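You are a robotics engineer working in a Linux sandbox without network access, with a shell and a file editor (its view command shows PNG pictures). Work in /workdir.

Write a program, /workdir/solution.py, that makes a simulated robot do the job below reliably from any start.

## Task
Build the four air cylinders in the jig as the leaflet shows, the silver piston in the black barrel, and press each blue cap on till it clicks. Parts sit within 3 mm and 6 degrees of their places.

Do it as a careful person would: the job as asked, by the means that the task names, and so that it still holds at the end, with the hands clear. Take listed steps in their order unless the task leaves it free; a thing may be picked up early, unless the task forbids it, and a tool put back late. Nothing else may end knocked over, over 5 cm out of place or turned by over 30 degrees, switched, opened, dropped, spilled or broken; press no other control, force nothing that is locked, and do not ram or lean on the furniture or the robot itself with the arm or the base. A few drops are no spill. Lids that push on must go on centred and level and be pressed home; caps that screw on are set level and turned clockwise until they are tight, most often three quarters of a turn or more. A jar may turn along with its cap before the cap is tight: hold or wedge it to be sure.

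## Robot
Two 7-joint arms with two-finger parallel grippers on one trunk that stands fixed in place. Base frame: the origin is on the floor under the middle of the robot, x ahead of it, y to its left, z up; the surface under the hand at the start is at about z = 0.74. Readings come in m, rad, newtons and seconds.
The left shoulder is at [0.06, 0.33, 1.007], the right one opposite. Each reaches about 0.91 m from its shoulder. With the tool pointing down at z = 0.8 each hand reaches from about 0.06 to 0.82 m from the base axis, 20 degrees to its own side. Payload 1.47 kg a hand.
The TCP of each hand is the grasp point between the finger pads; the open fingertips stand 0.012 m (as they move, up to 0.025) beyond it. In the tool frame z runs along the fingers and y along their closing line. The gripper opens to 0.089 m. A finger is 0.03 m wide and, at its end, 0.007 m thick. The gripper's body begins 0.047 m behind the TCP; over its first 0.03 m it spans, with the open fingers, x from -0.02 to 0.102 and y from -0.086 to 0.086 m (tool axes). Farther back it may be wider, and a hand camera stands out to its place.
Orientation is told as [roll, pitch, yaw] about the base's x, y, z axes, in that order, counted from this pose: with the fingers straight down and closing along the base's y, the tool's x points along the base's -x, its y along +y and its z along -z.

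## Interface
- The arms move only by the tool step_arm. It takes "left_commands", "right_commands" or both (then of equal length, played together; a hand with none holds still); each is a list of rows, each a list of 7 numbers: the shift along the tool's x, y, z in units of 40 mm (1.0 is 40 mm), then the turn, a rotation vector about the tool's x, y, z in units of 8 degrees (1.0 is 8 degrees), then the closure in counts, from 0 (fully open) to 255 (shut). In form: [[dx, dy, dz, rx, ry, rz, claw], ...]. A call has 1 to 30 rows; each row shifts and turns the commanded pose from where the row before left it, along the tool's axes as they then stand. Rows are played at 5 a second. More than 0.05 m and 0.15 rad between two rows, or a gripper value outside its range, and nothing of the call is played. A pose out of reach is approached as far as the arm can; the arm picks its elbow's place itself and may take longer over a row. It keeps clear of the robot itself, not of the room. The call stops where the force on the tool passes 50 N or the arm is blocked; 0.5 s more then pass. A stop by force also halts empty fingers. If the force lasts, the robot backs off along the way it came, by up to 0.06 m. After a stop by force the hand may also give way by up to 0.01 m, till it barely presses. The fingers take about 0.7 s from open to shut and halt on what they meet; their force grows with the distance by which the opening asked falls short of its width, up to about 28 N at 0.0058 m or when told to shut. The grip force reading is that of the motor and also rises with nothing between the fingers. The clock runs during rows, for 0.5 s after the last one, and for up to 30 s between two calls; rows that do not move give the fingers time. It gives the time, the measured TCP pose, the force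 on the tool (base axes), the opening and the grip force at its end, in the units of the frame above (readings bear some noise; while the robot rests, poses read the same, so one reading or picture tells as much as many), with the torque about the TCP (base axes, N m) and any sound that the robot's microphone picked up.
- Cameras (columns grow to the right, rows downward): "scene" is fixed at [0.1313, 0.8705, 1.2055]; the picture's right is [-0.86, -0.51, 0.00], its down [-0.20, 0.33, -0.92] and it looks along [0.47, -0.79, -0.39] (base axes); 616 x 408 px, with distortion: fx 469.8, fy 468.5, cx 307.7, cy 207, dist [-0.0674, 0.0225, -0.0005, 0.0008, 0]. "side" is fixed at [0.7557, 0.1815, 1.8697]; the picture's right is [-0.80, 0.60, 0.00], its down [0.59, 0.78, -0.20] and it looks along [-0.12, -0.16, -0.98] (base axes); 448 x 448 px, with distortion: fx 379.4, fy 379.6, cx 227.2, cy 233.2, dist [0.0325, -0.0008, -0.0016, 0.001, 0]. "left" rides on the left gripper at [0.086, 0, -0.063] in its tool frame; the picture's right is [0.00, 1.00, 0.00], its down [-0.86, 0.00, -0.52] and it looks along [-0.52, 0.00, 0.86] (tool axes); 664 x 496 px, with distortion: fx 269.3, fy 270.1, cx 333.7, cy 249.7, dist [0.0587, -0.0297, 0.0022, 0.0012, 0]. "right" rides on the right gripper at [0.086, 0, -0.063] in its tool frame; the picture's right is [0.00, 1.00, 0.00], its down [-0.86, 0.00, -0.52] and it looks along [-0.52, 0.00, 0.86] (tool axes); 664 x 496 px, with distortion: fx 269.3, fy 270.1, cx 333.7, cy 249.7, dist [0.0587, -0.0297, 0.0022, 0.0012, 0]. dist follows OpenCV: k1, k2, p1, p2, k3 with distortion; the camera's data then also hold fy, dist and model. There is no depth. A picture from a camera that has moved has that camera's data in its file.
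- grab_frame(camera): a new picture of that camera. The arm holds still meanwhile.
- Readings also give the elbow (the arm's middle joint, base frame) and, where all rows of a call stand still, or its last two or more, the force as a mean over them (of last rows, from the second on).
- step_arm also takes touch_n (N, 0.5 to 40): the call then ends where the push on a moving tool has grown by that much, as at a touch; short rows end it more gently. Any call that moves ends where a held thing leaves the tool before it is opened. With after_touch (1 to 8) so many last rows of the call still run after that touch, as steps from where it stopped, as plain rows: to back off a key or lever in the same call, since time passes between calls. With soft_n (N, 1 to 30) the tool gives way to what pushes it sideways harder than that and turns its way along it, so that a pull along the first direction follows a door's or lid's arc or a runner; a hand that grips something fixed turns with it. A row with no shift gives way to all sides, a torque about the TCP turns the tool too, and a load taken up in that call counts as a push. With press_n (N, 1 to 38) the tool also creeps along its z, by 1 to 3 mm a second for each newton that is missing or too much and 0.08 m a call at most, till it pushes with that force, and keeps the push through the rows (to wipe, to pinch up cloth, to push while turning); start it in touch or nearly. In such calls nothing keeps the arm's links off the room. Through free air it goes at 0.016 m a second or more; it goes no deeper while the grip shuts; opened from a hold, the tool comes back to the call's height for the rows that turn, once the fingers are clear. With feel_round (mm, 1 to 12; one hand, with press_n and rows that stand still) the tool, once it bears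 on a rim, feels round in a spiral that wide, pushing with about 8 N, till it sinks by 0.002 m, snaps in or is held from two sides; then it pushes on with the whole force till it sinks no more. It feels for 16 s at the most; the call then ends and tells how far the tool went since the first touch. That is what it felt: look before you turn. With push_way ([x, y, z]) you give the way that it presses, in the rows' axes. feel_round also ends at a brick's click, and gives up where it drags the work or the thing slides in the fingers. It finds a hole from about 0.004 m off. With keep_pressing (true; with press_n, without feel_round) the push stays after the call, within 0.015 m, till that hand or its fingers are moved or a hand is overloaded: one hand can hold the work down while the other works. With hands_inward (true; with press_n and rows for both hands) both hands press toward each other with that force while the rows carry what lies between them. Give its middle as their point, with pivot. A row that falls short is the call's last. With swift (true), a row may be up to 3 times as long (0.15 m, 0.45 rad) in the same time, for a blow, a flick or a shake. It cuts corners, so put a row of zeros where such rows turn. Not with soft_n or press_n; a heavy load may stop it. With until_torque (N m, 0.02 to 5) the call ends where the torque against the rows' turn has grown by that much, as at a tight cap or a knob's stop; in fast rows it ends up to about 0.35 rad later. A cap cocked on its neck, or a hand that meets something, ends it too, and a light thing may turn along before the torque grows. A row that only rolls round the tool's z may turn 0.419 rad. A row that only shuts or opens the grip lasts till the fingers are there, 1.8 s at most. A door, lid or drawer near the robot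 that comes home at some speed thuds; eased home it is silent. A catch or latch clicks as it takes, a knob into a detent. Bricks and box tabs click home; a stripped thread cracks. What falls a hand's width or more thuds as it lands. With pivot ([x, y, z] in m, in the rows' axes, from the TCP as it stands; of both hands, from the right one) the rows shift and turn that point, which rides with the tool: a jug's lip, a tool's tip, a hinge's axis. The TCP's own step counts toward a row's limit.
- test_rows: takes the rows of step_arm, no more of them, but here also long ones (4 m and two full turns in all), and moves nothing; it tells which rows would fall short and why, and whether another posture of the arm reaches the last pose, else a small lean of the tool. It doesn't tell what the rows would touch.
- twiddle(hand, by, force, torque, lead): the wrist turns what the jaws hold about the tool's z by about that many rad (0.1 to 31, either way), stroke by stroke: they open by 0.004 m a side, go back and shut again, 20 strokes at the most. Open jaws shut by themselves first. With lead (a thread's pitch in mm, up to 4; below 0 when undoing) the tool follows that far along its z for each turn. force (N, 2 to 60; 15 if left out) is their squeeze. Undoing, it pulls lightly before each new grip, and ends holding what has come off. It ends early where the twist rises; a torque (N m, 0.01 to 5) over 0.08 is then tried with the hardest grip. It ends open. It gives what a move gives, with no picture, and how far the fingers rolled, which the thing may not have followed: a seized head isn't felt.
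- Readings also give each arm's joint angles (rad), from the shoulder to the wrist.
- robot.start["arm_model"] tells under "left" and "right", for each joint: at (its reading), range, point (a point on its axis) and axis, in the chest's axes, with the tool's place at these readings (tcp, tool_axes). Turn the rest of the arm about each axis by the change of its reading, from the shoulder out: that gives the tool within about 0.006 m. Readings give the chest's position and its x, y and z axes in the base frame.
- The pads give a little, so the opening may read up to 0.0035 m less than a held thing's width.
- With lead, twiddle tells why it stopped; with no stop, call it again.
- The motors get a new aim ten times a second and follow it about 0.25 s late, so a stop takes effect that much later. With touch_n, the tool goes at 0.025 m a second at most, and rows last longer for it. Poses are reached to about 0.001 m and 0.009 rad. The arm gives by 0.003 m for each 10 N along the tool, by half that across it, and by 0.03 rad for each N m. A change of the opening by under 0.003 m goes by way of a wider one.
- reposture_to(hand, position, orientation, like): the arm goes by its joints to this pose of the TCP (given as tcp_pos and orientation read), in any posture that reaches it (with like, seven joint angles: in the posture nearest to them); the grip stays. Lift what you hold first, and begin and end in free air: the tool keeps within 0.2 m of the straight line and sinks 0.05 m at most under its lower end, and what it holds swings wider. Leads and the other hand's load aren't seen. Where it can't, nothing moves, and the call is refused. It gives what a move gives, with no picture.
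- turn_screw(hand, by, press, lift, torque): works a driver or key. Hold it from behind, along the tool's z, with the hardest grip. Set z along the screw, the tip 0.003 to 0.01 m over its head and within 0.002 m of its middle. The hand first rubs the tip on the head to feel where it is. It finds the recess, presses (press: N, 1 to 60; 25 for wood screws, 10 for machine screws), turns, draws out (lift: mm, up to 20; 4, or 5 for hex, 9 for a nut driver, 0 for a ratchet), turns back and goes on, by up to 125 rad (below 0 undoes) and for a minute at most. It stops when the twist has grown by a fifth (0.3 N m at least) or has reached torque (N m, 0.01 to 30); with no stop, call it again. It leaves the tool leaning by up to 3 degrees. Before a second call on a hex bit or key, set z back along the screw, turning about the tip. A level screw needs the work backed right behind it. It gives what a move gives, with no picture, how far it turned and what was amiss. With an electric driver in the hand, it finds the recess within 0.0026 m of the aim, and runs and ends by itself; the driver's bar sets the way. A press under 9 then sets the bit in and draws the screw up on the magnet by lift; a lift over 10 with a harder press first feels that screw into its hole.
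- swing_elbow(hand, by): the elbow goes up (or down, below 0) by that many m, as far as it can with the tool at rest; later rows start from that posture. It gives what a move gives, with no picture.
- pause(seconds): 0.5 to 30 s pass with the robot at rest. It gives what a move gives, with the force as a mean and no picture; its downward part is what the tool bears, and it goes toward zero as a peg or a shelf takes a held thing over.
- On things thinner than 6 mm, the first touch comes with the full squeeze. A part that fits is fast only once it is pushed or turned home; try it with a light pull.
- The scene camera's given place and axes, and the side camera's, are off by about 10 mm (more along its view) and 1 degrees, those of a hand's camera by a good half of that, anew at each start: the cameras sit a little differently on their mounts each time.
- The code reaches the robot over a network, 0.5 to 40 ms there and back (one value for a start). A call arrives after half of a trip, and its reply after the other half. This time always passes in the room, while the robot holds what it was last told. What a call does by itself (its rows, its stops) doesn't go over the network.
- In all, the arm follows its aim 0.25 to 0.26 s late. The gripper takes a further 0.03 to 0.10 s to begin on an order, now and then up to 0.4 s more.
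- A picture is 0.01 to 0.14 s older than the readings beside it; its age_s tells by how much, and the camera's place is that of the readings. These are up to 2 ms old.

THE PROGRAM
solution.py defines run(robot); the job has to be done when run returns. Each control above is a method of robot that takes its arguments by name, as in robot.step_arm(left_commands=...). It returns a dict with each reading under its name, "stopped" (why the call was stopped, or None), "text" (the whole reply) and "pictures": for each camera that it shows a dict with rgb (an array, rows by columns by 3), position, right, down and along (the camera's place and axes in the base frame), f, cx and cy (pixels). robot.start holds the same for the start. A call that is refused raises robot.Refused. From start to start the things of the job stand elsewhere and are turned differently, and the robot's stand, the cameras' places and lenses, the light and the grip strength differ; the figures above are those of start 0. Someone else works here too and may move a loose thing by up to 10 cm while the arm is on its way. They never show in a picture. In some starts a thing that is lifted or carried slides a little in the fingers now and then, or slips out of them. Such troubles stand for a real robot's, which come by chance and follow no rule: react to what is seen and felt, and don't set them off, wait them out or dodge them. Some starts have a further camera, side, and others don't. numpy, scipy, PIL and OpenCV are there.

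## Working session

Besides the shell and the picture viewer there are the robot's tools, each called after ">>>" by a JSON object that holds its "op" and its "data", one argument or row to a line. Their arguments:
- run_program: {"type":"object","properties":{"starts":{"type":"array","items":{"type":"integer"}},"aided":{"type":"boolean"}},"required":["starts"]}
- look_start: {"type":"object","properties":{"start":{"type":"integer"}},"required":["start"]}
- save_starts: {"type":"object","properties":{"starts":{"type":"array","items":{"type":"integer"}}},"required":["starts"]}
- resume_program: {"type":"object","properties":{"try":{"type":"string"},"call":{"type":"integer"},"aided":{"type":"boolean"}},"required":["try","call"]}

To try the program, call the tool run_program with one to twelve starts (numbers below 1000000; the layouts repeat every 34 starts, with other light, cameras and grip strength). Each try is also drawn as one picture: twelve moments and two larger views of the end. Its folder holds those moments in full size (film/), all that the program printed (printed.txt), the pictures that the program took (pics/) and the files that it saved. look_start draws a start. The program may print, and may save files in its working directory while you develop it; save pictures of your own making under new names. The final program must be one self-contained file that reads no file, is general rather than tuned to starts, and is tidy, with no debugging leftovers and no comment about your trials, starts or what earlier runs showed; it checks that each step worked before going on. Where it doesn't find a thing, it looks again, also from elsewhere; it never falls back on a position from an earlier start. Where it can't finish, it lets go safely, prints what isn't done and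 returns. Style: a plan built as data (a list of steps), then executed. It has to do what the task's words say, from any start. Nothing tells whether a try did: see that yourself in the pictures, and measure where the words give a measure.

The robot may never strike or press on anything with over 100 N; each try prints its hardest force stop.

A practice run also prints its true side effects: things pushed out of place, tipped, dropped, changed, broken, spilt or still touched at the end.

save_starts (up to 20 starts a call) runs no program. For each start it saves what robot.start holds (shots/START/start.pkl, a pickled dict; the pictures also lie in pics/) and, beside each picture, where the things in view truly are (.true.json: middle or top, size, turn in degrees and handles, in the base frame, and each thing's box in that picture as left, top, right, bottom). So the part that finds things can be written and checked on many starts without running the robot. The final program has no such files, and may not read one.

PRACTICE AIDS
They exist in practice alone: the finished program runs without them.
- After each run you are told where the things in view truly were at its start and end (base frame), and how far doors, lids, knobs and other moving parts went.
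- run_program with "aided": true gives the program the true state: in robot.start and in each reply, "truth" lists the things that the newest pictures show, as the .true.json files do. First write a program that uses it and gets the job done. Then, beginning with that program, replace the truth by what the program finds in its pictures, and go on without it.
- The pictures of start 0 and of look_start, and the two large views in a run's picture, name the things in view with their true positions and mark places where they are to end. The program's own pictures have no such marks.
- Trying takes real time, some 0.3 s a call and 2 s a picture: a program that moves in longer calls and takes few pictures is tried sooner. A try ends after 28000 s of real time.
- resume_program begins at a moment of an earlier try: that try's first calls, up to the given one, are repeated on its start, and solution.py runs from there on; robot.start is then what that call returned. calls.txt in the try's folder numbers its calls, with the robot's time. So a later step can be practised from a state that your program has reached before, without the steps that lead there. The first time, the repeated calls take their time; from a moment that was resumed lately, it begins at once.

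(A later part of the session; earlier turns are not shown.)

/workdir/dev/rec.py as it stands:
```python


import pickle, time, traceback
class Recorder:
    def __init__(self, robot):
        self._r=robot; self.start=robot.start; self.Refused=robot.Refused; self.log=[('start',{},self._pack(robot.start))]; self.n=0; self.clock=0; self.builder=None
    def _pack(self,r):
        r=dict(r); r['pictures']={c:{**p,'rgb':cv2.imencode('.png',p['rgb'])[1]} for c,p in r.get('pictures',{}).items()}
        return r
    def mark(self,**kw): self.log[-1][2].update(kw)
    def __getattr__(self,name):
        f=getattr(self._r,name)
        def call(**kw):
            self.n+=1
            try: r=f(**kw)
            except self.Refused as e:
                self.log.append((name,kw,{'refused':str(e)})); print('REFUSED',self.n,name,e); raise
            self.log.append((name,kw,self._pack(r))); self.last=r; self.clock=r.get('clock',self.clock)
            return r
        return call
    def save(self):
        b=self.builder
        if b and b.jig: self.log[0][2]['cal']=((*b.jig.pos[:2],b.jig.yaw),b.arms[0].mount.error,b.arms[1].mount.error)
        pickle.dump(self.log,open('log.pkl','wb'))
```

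>>> {"op": "run_program", "data": {
  "starts": [2,21,31,3,5,6,7,26,0,1]
}}

```text
start 2: the program ran to its end; ended at 1752 s after 792 calls; force stops 0; side effects: none; picture: runs/010_start2/film.png
truly, at the start (base frame, m): cylinder barrel middle [0.396, 0.181, 0.757], turned -69.0 degrees; piston rod middle [0.668, -0.238, 0.764], turned -139.0 degrees; return spring middle [0.645, -0.125, 0.75], turned 83.0 degrees; cylinder barrel middle [0.664, -0.58, 0.757], turned -87.0 degrees; piston rod middle [0.557, 0.25, 0.768], turned -99.0 degrees; return spring middle [0.458, -0.451, 0.75], turned 33.0 degrees; cylinder barrel middle [0.711, -0.005, 0.757], turned 96.0 degrees; piston rod middle [0.744, -0.211, 0.764], turned 66.0 degrees; return spring middle [0.85, 0.248, 0.75], turned -34.0 degrees; cylinder barrel middle [0.631, -0.413, 0.761], turned 141.0 degrees; piston rod middle [0.604, 0.144, 0.768], turned -55.0 degrees; return spring middle [0.764, -0.461, 0.75], turned -91.0 degrees; end cap middle [0.432, 0.069, 0.746], turned 13.0 degrees; end cap middle [0.414, -0.224, 0.746], turned 149.0 degrees; end cap middle [0.634, 0.393, 0.746], turned -13.0 degrees; end cap middle [0.546, -0.368, 0.75], turned 1.0 degrees
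truly, at the end (base frame, m): cylinder barrel middle [0.568, -0.002, 0.769], turned -83.0 degrees; piston rod middle [0.569, -0.198, 0.781], turned -101.0 degrees; return spring middle [0.569, -0.003, 0.773], turned 143.0 degrees; cylinder barrel middle [0.568, -0.067, 0.769], turned -27.0 degrees; piston rod middle [0.569, -0.067, 0.781], turned -129.0 degrees; return spring middle [0.57, -0.066, 0.773], turned 84.0 degrees; cylinder barrel middle [0.569, -0.133, 0.769], turned 9.0 degrees; piston rod middle [0.569, -0.133, 0.781], turned 82.0 degrees; return spring middle [0.366, -0.03, 0.748], turned -164.0 degrees; cylinder barrel middle [0.569, -0.199, 0.769], turned -157.0 degrees; piston rod middle [0.569, -0.002, 0.781], turned -69.0 degrees; return spring middle [0.569, -0.133, 0.773], turned 23.0 degrees; end cap middle [0.568, -0.002, 0.79], turned -2.0 degrees; end cap middle [0.569, -0.067, 0.793], turned 86.0 degrees; end cap middle [0.634, 0.393, 0.746], turned -13.0 degrees; end cap middle [0.569, -0.133, 0.79], turned 91.0 degrees
Not done: blue cap in pocket 4, as the step before it is not done

start 21: the program ran to its end; ended at 1573 s after 716 calls; force stops 0; side effects: none; picture: runs/010_start21/film.png
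truly, at the start (base frame, m): cylinder barrel middle [0.7, 0.176, 0.757], turned -66.0 degrees; piston rod middle [0.762, -0.115, 0.764], turned 130.0 degrees; return spring middle [0.369, 0.46, 0.75], turned -114.0 degrees; cylinder barrel middle [0.768, -0.289, 0.757], turned 69.0 degrees; piston rod middle [0.382, 0.384, 0.764], turned 38.0 degrees; return spring middle [0.719, 0.12, 0.75], turned 127.0 degrees; cylinder barrel middle [0.465, 0.201, 0.757], turned -12.0 degrees; piston rod middle [0.397, -0.025, 0.764], turned 6.0 degrees; return spring middle [0.431, 0.45, 0.75], turned -51.0 degrees; cylinder barrel middle [0.836, -0.106, 0.757], turned -29.0 degrees; piston rod middle [0.73, 0.251, 0.764], turned 99.0 degrees; return spring middle [0.646, -0.215, 0.754], turned 107.0 degrees; end cap middle [0.585, 0.313, 0.749], turned 5.0 degrees; end cap middle [0.684, 0.049, 0.746], turned 8.0 degrees; end cap middle [0.843, 0.456, 0.746], turned 67.0 degrees; end cap middle [0.527, -0.191, 0.75], turned -148.0 degrees
truly, at the end (base frame, m): cylinder barrel middle [0.569, 0.249, 0.769], turned -80.0 degrees; piston rod middle [0.568, 0.05, 0.781], turned -101.0 degrees; return spring middle [0.568, 0.116, 0.773], turned -168.0 degrees; cylinder barrel middle [0.568, 0.182, 0.769], turned 159.0 degrees; piston rod middle [0.569, 0.182, 0.781], turned -7.0 degrees; return spring middle [0.568, 0.18, 0.773], turned 117.0 degrees; cylinder barrel middle [0.569, 0.117, 0.769], turned -25.0 degrees; piston rod middle [0.569, 0.117, 0.781], turned 21.0 degrees; return spring middle [0.569, 0.248, 0.773], turned -83.0 degrees; cylinder barrel middle [0.568, 0.05, 0.769], turned -147.0 degrees; piston rod middle [0.569, 0.249, 0.781], turned 69.0 degrees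; return spring middle [0.569, 0.049, 0.773], turned -175.0 degrees; end cap middle [0.568, 0.05, 0.79], turned -18.0 degrees; end cap middle [0.569, 0.249, 0.79], turned -36.0 degrees; end cap middle [0.569, 0.117, 0.79], turned -22.0 degrees; end cap middle [0.568, 0.182, 0.79], turned -45.0 degrees
All four cylinders are built.

start 31: the program ran to its end; ended at 2121 s after 906 calls; force stops 0; side effects: none; picture: runs/010_start31/film.png
truly, at the start (base frame, m): cylinder barrel middle [0.731, 0.478, 0.757], turned 131.0 degrees; piston rod middle [0.635, -0.337, 0.768], turned 60.0 degrees; return spring middle [0.742, -0.058, 0.75], turned 52.0 degrees; cylinder barrel middle [0.486, -0.274, 0.757], turned 72.0 degrees; piston rod middle [0.776, 0.004, 0.764], turned 135.0 degrees; return spring middle [0.77, -0.386, 0.754], turned 17.0 degrees; cylinder barrel middle [0.599, 0.171, 0.76], turned 168.0 degrees; piston rod middle [0.431, -0.107, 0.764], turned -128.0 degrees; return spring middle [0.818, 0.369, 0.75], turned -50.0 degrees; cylinder barrel middle [0.742, -0.161, 0.757], turned -24.0 degrees; piston rod middle [0.4, 0.098, 0.764], turned -7.0 degrees; return spring middle [0.698, -0.309, 0.754], turned -49.0 degrees; end cap middle [0.678, 0.234, 0.75], turned 99.0 degrees; end cap middle [0.626, -0.484, 0.746], turned -155.0 degrees; end cap middle [0.576, 0.373, 0.75], turned -168.0 degrees; end cap middle [0.859, -0.431, 0.746], turned -117.0 degrees
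truly, at the end (base frame, m): cylinder barrel middle [0.619, 0.099, 0.769], turned 85.0 degrees; piston rod middle [0.618, 0.033, 0.781], turned 89.0 degrees; return spring middle [0.618, 0.1, 0.773], turned 82.0 degrees; cylinder barrel middle [0.618, 0.033, 0.769], turned 101.0 degrees; piston rod middle [0.619, -0.098, 0.781], turned 57.0 degrees; return spring middle [0.619, -0.096, 0.773], turned 101.0 degrees; cylinder barrel middle [0.619, -0.033, 0.769], turned -83.0 degrees; piston rod middle [0.619, -0.033, 0.781], turned -126.0 degrees; return spring middle [0.617, 0.034, 0.773], turned -169.0 degrees; cylinder barrel middle [0.619, -0.099, 0.769], turned -11.0 degrees; piston rod middle [0.619, 0.099, 0.781], turned -29.0 degrees; return spring middle [0.62, -0.034, 0.773], turned -59.0 degrees; end cap middle [0.619, 0.099, 0.79], turned 83.0 degrees; end cap middle [0.617, 0.033, 0.793], turned -45.0 degrees; end cap middle [0.619, -0.033, 0.79], turned 104.0 degrees; end cap middle [0.619, -0.099, 0.79], turned -27.0 degrees
Not done: blue cap in pocket 2, as no click was heard

start 3: the program ran to its end; ended at 1475 s after 595 calls; force stops 0; side effects: none; picture: runs/010_start3/film.png
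truly, at the start (base frame, m): cylinder barrel middle [0.715, 0.144, 0.757], turned -7.0 degrees; piston rod middle [0.771, -0.131, 0.764], turned 168.0 degrees; return spring middle [0.706, 0.049, 0.75], turned -176.0 degrees; cylinder barrel middle [0.498, -0.078, 0.757], turned 175.0 degrees; piston rod middle [0.451, 0.051, 0.764], turned 59.0 degrees; return spring middle [0.741, 0.004, 0.75], turned -10.0 degrees; cylinder barrel middle [0.609, 0.494, 0.757], turned -134.0 degrees; piston rod middle [0.717, -0.352, 0.768], turned -144.0 degrees; return spring middle [0.541, 0.136, 0.75], turned 164.0 degrees; cylinder barrel middle [0.606, -0.352, 0.761], turned -91.0 degrees; piston rod middle [0.483, 0.291, 0.764], turned -64.0 degrees; return spring middle [0.693, -0.018, 0.75], turned -49.0 degrees; end cap middle [0.891, 0.252, 0.746], turned -171.0 degrees; end cap middle [0.525, 0.064, 0.746], turned 174.0 degrees; end cap middle [0.86, 0.322, 0.746], turned 80.0 degrees; end cap middle [0.546, -0.239, 0.75], turned -107.0 degrees
truly, at the end (base frame, m): cylinder barrel middle [0.618, 0.098, 0.769], turned -23.0 degrees; piston rod middle [0.619, -0.098, 0.781], turned -98.0 degrees; return spring middle [0.619, 0.032, 0.773], turned 158.0 degrees; cylinder barrel middle [0.619, 0.033, 0.769], turned 176.0 degrees; piston rod middle [0.619, 0.098, 0.781], turned 59.0 degrees; return spring middle [0.741, 0.004, 0.75], turned -10.0 degrees; cylinder barrel middle [0.474, -0.042, 0.757], turned 13.0 degrees; piston rod middle [0.717, -0.352, 0.768], turned -144.0 degrees; return spring middle [0.62, 0.098, 0.773], turned -38.0 degrees; cylinder barrel middle [0.619, -0.098, 0.769], turned -57.0 degrees; piston rod middle [0.619, 0.033, 0.781],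 turned -94.0 degrees; return spring middle [0.62, -0.098, 0.773], turned -58.0 degrees; end cap middle [0.619, -0.098, 0.79], turned 100.0 degrees; end cap middle [0.618, 0.098, 0.79], turned -111.0 degrees; end cap middle [0.619, 0.033, 0.79], turned -26.0 degrees; end cap middle [0.546, -0.239, 0.75], turned -107.0 degrees
Not done: blue cap in pocket 3, as the step before it is not done

start 5: the program ran to its end; ended at 1765 s after 801 calls; force stops 0; side effects: none; picture: runs/010_start5/film.png
truly, at the start (base frame, m): cylinder barrel middle [0.641, 0.27, 0.761], turned 178.0 degrees; piston rod middle [0.459, -0.23, 0.764], turned 126.0 degrees; return spring middle [0.465, -0.134, 0.75], turned -159.0 degrees; cylinder barrel middle [0.587, -0.38, 0.761], turned 179.0 degrees; piston rod middle [0.67, -0.035, 0.764], turned 106.0 degrees; return spring middle [0.683, -0.091, 0.75], turned 147.0 degrees; cylinder barrel middle [0.688, 0.038, 0.757], turned 126.0 degrees; piston rod middle [0.334, -0.348, 0.764], turned -158.0 degrees; return spring middle [0.45, 0.352, 0.75], turned 137.0 degrees; cylinder barrel middle [0.627, -0.316, 0.761], turned 81.0 degrees; piston rod middle [0.548, 0.364, 0.764], turned -8.0 degrees; return spring middle [0.758, -0.554, 0.75], turned 98.0 degrees; end cap middle [0.723, 0.393, 0.746], turned -139.0 degrees; end cap middle [0.661, -0.197, 0.746], turned -58.0 degrees; end cap middle [0.451, 0.081, 0.746], turned 70.0 degrees; end cap middle [0.421, -0.552, 0.746], turned -117.0 degrees
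truly, at the end (base frame, m): cylinder barrel middle [0.568, 0.0, 0.769], turned -110.0 degrees; piston rod middle [0.568, -0.198, 0.781], turned 116.0 degrees; return spring middle [0.569, -0.067, 0.773], turned -145.0 degrees; cylinder barrel middle [0.569, -0.067, 0.769], turned -136.0 degrees; piston rod middle [0.569, 0.0, 0.781], turned 104.0 degrees; return spring middle [0.57, 0.001, 0.773], turned 159.0 degrees; cylinder barrel middle [0.568, -0.133, 0.769], turned 111.0 degrees; piston rod middle [0.568, -0.134, 0.781], turned -126.0 degrees; return spring middle [0.566, -0.198, 0.773], turned -1.0 degrees; cylinder barrel middle [0.568, -0.198, 0.769], turned 79.0 degrees; piston rod middle [0.569, -0.067, 0.781], turned -36.0 degrees; return spring middle [0.758, -0.554, 0.75], turned 98.0 degrees; end cap middle [0.723, 0.393, 0.746], turned -139.0 degrees; end cap middle [0.569, -0.067, 0.79], turned -14.0 degrees; end cap middle [0.568, 0.0, 0.793], turned -41.0 degrees; end cap middle [0.568, -0.198, 0.79], turned -57.0 degrees
Not done: blue cap in pocket 3, as the step before it is not done

start 6: the program ran to its end; ended at 1858 s after 740 calls; force stops 0; side effects: none; picture: runs/010_start6/film.png
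truly, at the start (base frame, m): cylinder barrel middle [0.631, 0.349, 0.757], turned 94.0 degrees; piston rod middle [0.726, -0.151, 0.764], turned 51.0 degrees; return spring middle [0.484, -0.042, 0.75], turned 130.0 degrees; cylinder barrel middle [0.558, -0.503, 0.761], turned -161.0 degrees; piston rod middle [0.78, 0.286, 0.764], turned 119.0 degrees; return spring middle [0.636, 0.053, 0.75], turned -175.0 degrees; cylinder barrel middle [0.429, 0.187, 0.757], turned -88.0 degrees; piston rod middle [0.463, -0.126, 0.764], turned -96.0 degrees; return spring middle [0.743, -0.094, 0.75], turned 91.0 degrees; cylinder barrel middle [0.579, -0.409, 0.761], turned -47.0 degrees; piston rod middle [0.584, 0.125, 0.768], turned 80.0 degrees; return spring middle [0.85, -0.373, 0.75], turned -120.0 degrees; end cap middle [0.475, 0.049, 0.746], turned 102.0 degrees; end cap middle [0.67, -0.438, 0.75], turned -62.0 degrees; end cap middle [0.57, 0.193, 0.75], turned 92.0 degrees; end cap middle [0.699, -0.264, 0.746], turned -173.0 degrees
truly, at the end (base frame, m): cylinder barrel middle [0.369, -0.031, 0.797], turned 80.0 degrees; piston rod middle [0.568, 0.0, 0.781], turned 64.0 degrees; cylinder barrel middle [0.369, -0.024, 0.76], turned -14.0 degrees; piston rod middle [0.78, 0.286, 0.764], turned 119.0 degrees; return spring middle [0.568, 0.001, 0.773], turned -147.0 degrees; cylinder barrel middle [0.569, -0.134, 0.769], turned -103.0 degrees; piston rod middle [0.569, -0.134, 0.781], turned -21.0 degrees; return spring middle [0.743, -0.094, 0.75], turned 91.0 degrees; cylinder barrel middle [0.568, 0.0, 0.769], turned -3.0 degrees; piston rod middle [0.451, -0.14, 0.75], turned 29.0 degrees; return spring middle [0.85, -0.373, 0.75], turned -120.0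 degrees; end cap middle [0.497, 0.046, 0.746], turned -145.0 degrees; end cap middle [0.67, -0.438, 0.75], turned -62.0 degrees; end cap middle [0.568, 0.0, 0.79], turned 76.0 degrees; end cap middle [0.569, -0.134, 0.79], turned -178.0 degrees; kitting tray middle [0.594, -0.437, 0.746], turned -80.0 degrees
Not done: blue cap in pocket 4, as the step before it is not done

start 7: the program ran to its end; ended at 1767 s after 771 calls; force stops 0; side effects: none; picture: runs/010_start7/film.png
truly, at the start (base frame, m): cylinder barrel middle [0.336, 0.235, 0.757], turned 127.0 degrees; piston rod middle [0.779, -0.416, 0.764], turned -143.0 degrees; return spring middle [0.675, 0.299, 0.754], turned -89.0 degrees; cylinder barrel middle [0.437, -0.104, 0.757], turned 138.0 degrees; piston rod middle [0.649, 0.236, 0.768], turned -178.0 degrees; return spring middle [0.725, -0.069, 0.75], turned -151.0 degrees; cylinder barrel middle [0.849, 0.335, 0.757], turned -166.0 degrees; piston rod middle [0.717, -0.121, 0.764], turned -154.0 degrees; return spring middle [0.55, 0.289, 0.754], turned -115.0 degrees; cylinder barrel middle [0.362, -0.314, 0.757], turned 21.0 degrees; piston rod middle [0.596, 0.112, 0.764], turned -105.0 degrees; return spring middle [0.628, -0.295, 0.754], turned 76.0 degrees; end cap middle [0.681, 0.099, 0.746], turned -160.0 degrees; end cap middle [0.687, -0.548, 0.746], turned -178.0 degrees; end cap middle [0.632, 0.034, 0.746], turned -171.0 degrees; end cap middle [0.684, -0.414, 0.75], turned -153.0 degrees
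truly, at the end (base frame, m): cylinder barrel middle [0.569, 0.049, 0.769], turned 111.0 degrees; piston rod middle [0.569, -0.148, 0.781], turned 35.0 degrees; return spring middle [0.57, -0.083, 0.773], turned -90.0 degrees; cylinder barrel middle [0.568, -0.018, 0.769], turned 150.0 degrees; piston rod middle [0.569, -0.017, 0.781], turned 153.0 degrees; return spring middle [0.232, 0.007, 0.748], turned 105.0 degrees; cylinder barrel middle [0.569, -0.083, 0.769], turned 135.0 degrees; piston rod middle [0.569, -0.084, 0.781], turned 162.0 degrees; return spring middle [0.569, 0.047, 0.773], turned -146.0 degrees; cylinder barrel middle [0.568, -0.148, 0.769], turned 51.0 degrees; piston rod middle [0.569, 0.048, 0.781], turned -120.0 degrees; return spring middle [0.567, -0.017, 0.773], turned 105.0 degrees; end cap middle [0.569, 0.049, 0.79], turned -175.0 degrees; end cap middle [0.687, -0.548, 0.746], turned -178.0 degrees; end cap middle [0.569, -0.018, 0.793], turned 33.0 degrees; end cap middle [0.569, -0.083, 0.79], turned -107.0 degrees
Not done: blue cap in pocket 4, as the step before it is not done

start 26: the program ran to its end; ended at 1271 s after 548 calls; force stops 0; side effects: none; picture: runs/010_start26/film.png
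truly, at the start (base frame, m): cylinder barrel middle [0.568, 0.199, 0.761], turned 163.0 degrees; piston rod middle [0.74, -0.471, 0.768], turned 178.0 degrees; return spring middle [0.687, 0.055, 0.75], turned -54.0 degrees; cylinder barrel middle [0.736, -0.086, 0.757], turned 167.0 degrees; piston rod middle [0.43, 0.076, 0.764], turned 160.0 degrees; return spring middle [0.739, -0.32, 0.754], turned -91.0 degrees; cylinder barrel middle [0.733, -0.01, 0.757], turned -24.0 degrees; piston rod middle [0.391, -0.36, 0.764], turned 67.0 degrees; return spring middle [0.624, 0.317, 0.754], turned 140.0 degrees; cylinder barrel middle [0.426, -0.13, 0.757], turned 51.0 degrees; piston rod middle [0.642, 0.255, 0.768], turned 59.0 degrees; return spring middle [0.693, -0.475, 0.754], turned 44.0 degrees; end cap middle [0.636, 0.095, 0.746], turned -84.0 degrees; end cap middle [0.546, -0.219, 0.749], turned -67.0 degrees; end cap middle [0.561, 0.282, 0.75], turned -28.0 degrees; end cap middle [0.639, -0.386, 0.75], turned 67.0 degrees
truly, at the end (base frame, m): cylinder barrel middle [0.568, 0.049, 0.769], turned 116.0 degrees; piston rod middle [0.568, -0.149, 0.781], turned -124.0 degrees; return spring middle [0.568, 0.049, 0.773], turned -65.0 degrees; cylinder barrel middle [0.569, -0.017, 0.769], turned -133.0 degrees; piston rod middle [0.568, -0.018, 0.781], turned -141.0 degrees; return spring middle [0.739, -0.32, 0.754], turned -91.0 degrees; cylinder barrel middle [0.388, 0.056, 0.757], turned -33.0 degrees; piston rod middle [0.391, -0.36, 0.764], turned 67.0 degrees; return spring middle [0.568, -0.018, 0.773], turned 114.0 degrees; cylinder barrel middle [0.567, -0.149, 0.769], turned 79.0 degrees; piston rod middle [0.568, 0.048, 0.781], turned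 47.0 degrees; return spring middle [0.566, -0.148, 0.773], turned 65.0 degrees; end cap middle [0.568, 0.049, 0.79], turned -173.0 degrees; end cap middle [0.546, -0.219, 0.749], turned -67.0 degrees; end cap middle [0.569, -0.017, 0.79], turned -57.0 degrees; end cap middle [0.567, -0.15, 0.793], turned -172.0 degrees
Not done: blue cap in pocket 4, as no click was heard

start 0: the program ran to its end; ended at 1543 s after 680 calls; force stops 0; side effects: none; picture: runs/010_start0/film.png
truly, at the start (base frame, m): cylinder barrel middle [0.646, 0.213, 0.757], turned 160.0 degrees; piston rod middle [0.76, -0.399, 0.764], turned 71.0 degrees; return spring middle [0.505, 0.163, 0.75], turned 160.0 degrees; cylinder barrel middle [0.483, -0.346, 0.757], turned 128.0 degrees; piston rod middle [0.792, 0.457, 0.764], turned -39.0 degrees; return spring middle [0.415, -0.195, 0.75], turned 16.0 degrees; cylinder barrel middle [0.41, 0.369, 0.757], turned 37.0 degrees; piston rod middle [0.676, -0.331, 0.768], turned -82.0 degrees; return spring middle [0.657, 0.375, 0.754], turned 155.0 degrees; cylinder barrel middle [0.697, -0.412, 0.757], turned 105.0 degrees; piston rod middle [0.647, 0.288, 0.768], turned -46.0 degrees; return spring middle [0.373, -0.055, 0.75], turned -144.0 degrees; end cap middle [0.821, 0.318, 0.746], turned -164.0 degrees; end cap middle [0.681, 0.033, 0.746], turned -142.0 degrees; end cap middle [0.727, 0.185, 0.746], turned -160.0 degrees; end cap middle [0.472, -0.082, 0.746], turned -155.0 degrees
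truly, at the end (base frame, m): cylinder barrel middle [0.569, 0.149, 0.769], turned 160.0 degrees; piston rod middle [0.569, 0.082, 0.781], turned 117.0 degrees; cylinder barrel middle [0.568, 0.082, 0.769], turned 173.0 degrees; piston rod middle [0.569, -0.05, 0.781], turned 165.0 degrees; return spring middle [0.567, 0.017, 0.773], turned 14.0 degrees; cylinder barrel middle [0.567, 0.016, 0.769], turned -9.0 degrees; piston rod middle [0.567, 0.016, 0.781], turned -56.0 degrees; return spring middle [0.568, 0.149, 0.773], turned 128.0 degrees; cylinder barrel middle [0.569, -0.05, 0.769], turned 34.0 degrees; piston rod middle [0.569, 0.148, 0.781], turned -76.0 degrees; return spring middle [0.569, 0.081, 0.773], turned -118.0 degrees; end cap middle [0.569, -0.05, 0.79], turned -45.0 degrees; end cap middle [0.569, 0.149, 0.79], turned -142.0 degrees; end cap middle [0.567, 0.016, 0.793], turned 150.0 degrees; end cap middle [0.568, 0.082, 0.79], turned -76.0 degrees; kitting tray middle [0.618, 0.36, 0.746], turned -90.0 degrees
Not done: blue cap in pocket 3, as no click was heard

start 1: the program ran to its end; ended at 1211 s after 551 calls; force stops 0; side effects: none; picture: runs/010_start1/film.png
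truly, at the start (base frame, m): cylinder barrel middle [0.431, 0.183, 0.761], turned 109.0 degrees; piston rod middle [0.647, -0.325, 0.764], turned -68.0 degrees; return spring middle [0.631, -0.23, 0.75], turned 142.0 degrees; cylinder barrel middle [0.632, -0.462, 0.761], turned 163.0 degrees; piston rod middle [0.457, -0.147, 0.764], turned -85.0 degrees; return spring middle [0.707, -0.436, 0.754], turned 108.0 degrees; cylinder barrel middle [0.447, 0.118, 0.761], turned -7.0 degrees; piston rod middle [0.617, -0.559, 0.768], turned 136.0 degrees; return spring middle [0.639, -0.025, 0.75], turned 103.0 degrees; cylinder barrel middle [0.418, -0.446, 0.757], turned 171.0 degrees; piston rod middle [0.759, -0.065, 0.764], turned 11.0 degrees; return spring middle [0.721, -0.475, 0.754], turned -61.0 degrees; end cap middle [0.668, -0.157, 0.746], turned 91.0 degrees; end cap middle [0.691, -0.234, 0.746], turned -161.0 degrees; end cap middle [0.67, -0.088, 0.746], turned 121.0 degrees; end cap middle [0.69, -0.635, 0.746], turned -46.0 degrees
truly, at the end (base frame, m): cylinder barrel middle [0.569, -0.249, 0.769], turned 137.0 degrees; piston rod middle [0.569, -0.249, 0.781], turned -98.0 degrees; return spring middle [0.568, -0.182, 0.773], turned -125.0 degrees; cylinder barrel middle [0.79, -0.108, 0.76], turned -167.0 degrees; piston rod middle [0.569, -0.051, 0.781], turned -70.0 degrees; return spring middle [0.569, -0.248, 0.773], turned -165.0 degrees; cylinder barrel middle [0.568, -0.183, 0.769], turned -22.0 degrees; piston rod middle [0.568, -0.183, 0.781], turned -164.0 degrees; return spring middle [0.568, -0.051, 0.773], turned 176.0 degrees; cylinder barrel middle [0.569, -0.051, 0.769], turned -144.0 degrees; piston rod middle [0.759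, -0.065, 0.764], turned 11.0 degrees; return spring middle [0.721, -0.475, 0.754], turned -61.0 degrees; end cap middle [0.569, -0.249, 0.79], turned -101.0 degrees; end cap middle [0.568, -0.183, 0.79], turned -131.0 degrees; end cap middle [0.569, -0.051, 0.79], turned 145.0 degrees; end cap middle [0.69, -0.635, 0.746], turned -46.0 degrees
Not done: blue cap in pocket 2, as the step before it is not done
```

```bash
cd /workdir; ls; ls src dev; wc -l src/*.py; cat dev/build.sh; cat dev/tail.py; cat dev/tail_drop.py
```

```text
__pycache__
dev
pics
runs
shots
solution.py
src
start0
dev:
base.py
build.sh
cal.pkl
e1.py
e2.py
e3.py
e4.py
ed.py
jigfit.py
jigs.pkl
lib.py
rec.py
show.py
sm.py
snd.py
src_v8
src_v9
t1.py
t10.py
t11.py
t12.py
t13.py
t14.py
t15.py
t16.py
t17.py
t18.py
t19.py
t2.py
t20.py
t21.py
t3.py
t4.py
t5.py
t6.py
t7.py
t8.py
t9.py
tail.py
tail_collect.py
tail_drop.py
truth.py
v0.py

src:
00_head.py
10_view.py
20_jig.py
25_leaflet.py
30_parts.py
40_bench.py
50_arm.py
60_grasp.py
65_motion.py
70_builder.py
90_run.py
  117 src/00_head.py
  174 src/10_view.py
  114 src/20_jig.py
   51 src/25_leaflet.py
  258 src/30_parts.py
  140 src/40_bench.py
  139 src/50_arm.py
   94 src/60_grasp.py
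  134 src/65_motion.py
  282 src/70_builder.py
   21 src/90_run.py
 1524 total
#!/bin/bash
# usage: build.sh [tail.py]
cd /workdir
if [ -z "$1" ]; then cat src/*.py | grep -v '# DBG' > solution.py; else cat src/*.py dev/rec.py dev/$1 > solution.py; fi
python3 -m py_compile solution.py && wc -l solution.py; date
_run=run
def run(robot):
    import contextlib
    np.set_printoptions(suppress=True,linewidth=200)
    robot=Recorder(robot); err=''
    with open('debug.txt','w') as f, contextlib.redirect_stdout(f):
        try: _run(robot)
        except Exception: print(traceback.format_exc())
        finally: robot.save()
    print(open('debug.txt').read().strip().split('\n')[-1][:200])
_ins=Builder.insert; _done=set(); _plan={}
def _insert(self,arm,step,gripped):
    if not _plan:
        rng=_plan['rng']=np.random.default_rng(int(self.robot.start['pictures']['left']['rgb'].sum()))
        for k in range(4):
            _plan[4*k+rng.integers(4)]=rng.choice(['jig','topple'])
    k=PLAN.index(step); rng=_plan['rng']
    if k in _plan and k not in _done:
        _done.add(k); fl=self.jig.pocket(step.pocket)
        if _plan[k]=='jig':
            off=np.array([rng.uniform(-.06,.03),rng.uniform(-.003,.003),0]); self.hover(arm,fl+off,arm.usual_rot)
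        else:
            off=self.bench.free_spots()[8]; self.hover(arm,off,tool_rot(arm.bearing(off)+np.pi+rng.uniform(-.6,.6),1.1))
        arm.grip(0.07); arm.shift(0*UP); arm.grip(0.0)
        print('INJECT',_plan[k],off.round(3),self.robot.n)
        raise Trouble('dropped')
    return _ins(self,arm,step,gripped)
Builder.insert=_insert
_run=run
def run(robot):
    import contextlib
    np.set_printoptions(suppress=True,linewidth=200)
    robot=Recorder(robot); err=''
    with open('debug.txt','w') as f, contextlib.redirect_stdout(f):
        try: _run(robot)
        except Exception: print(traceback.format_exc())
        finally: robot.save()
    print(open('debug.txt').read().strip().split('\n')[-1][:200])
```

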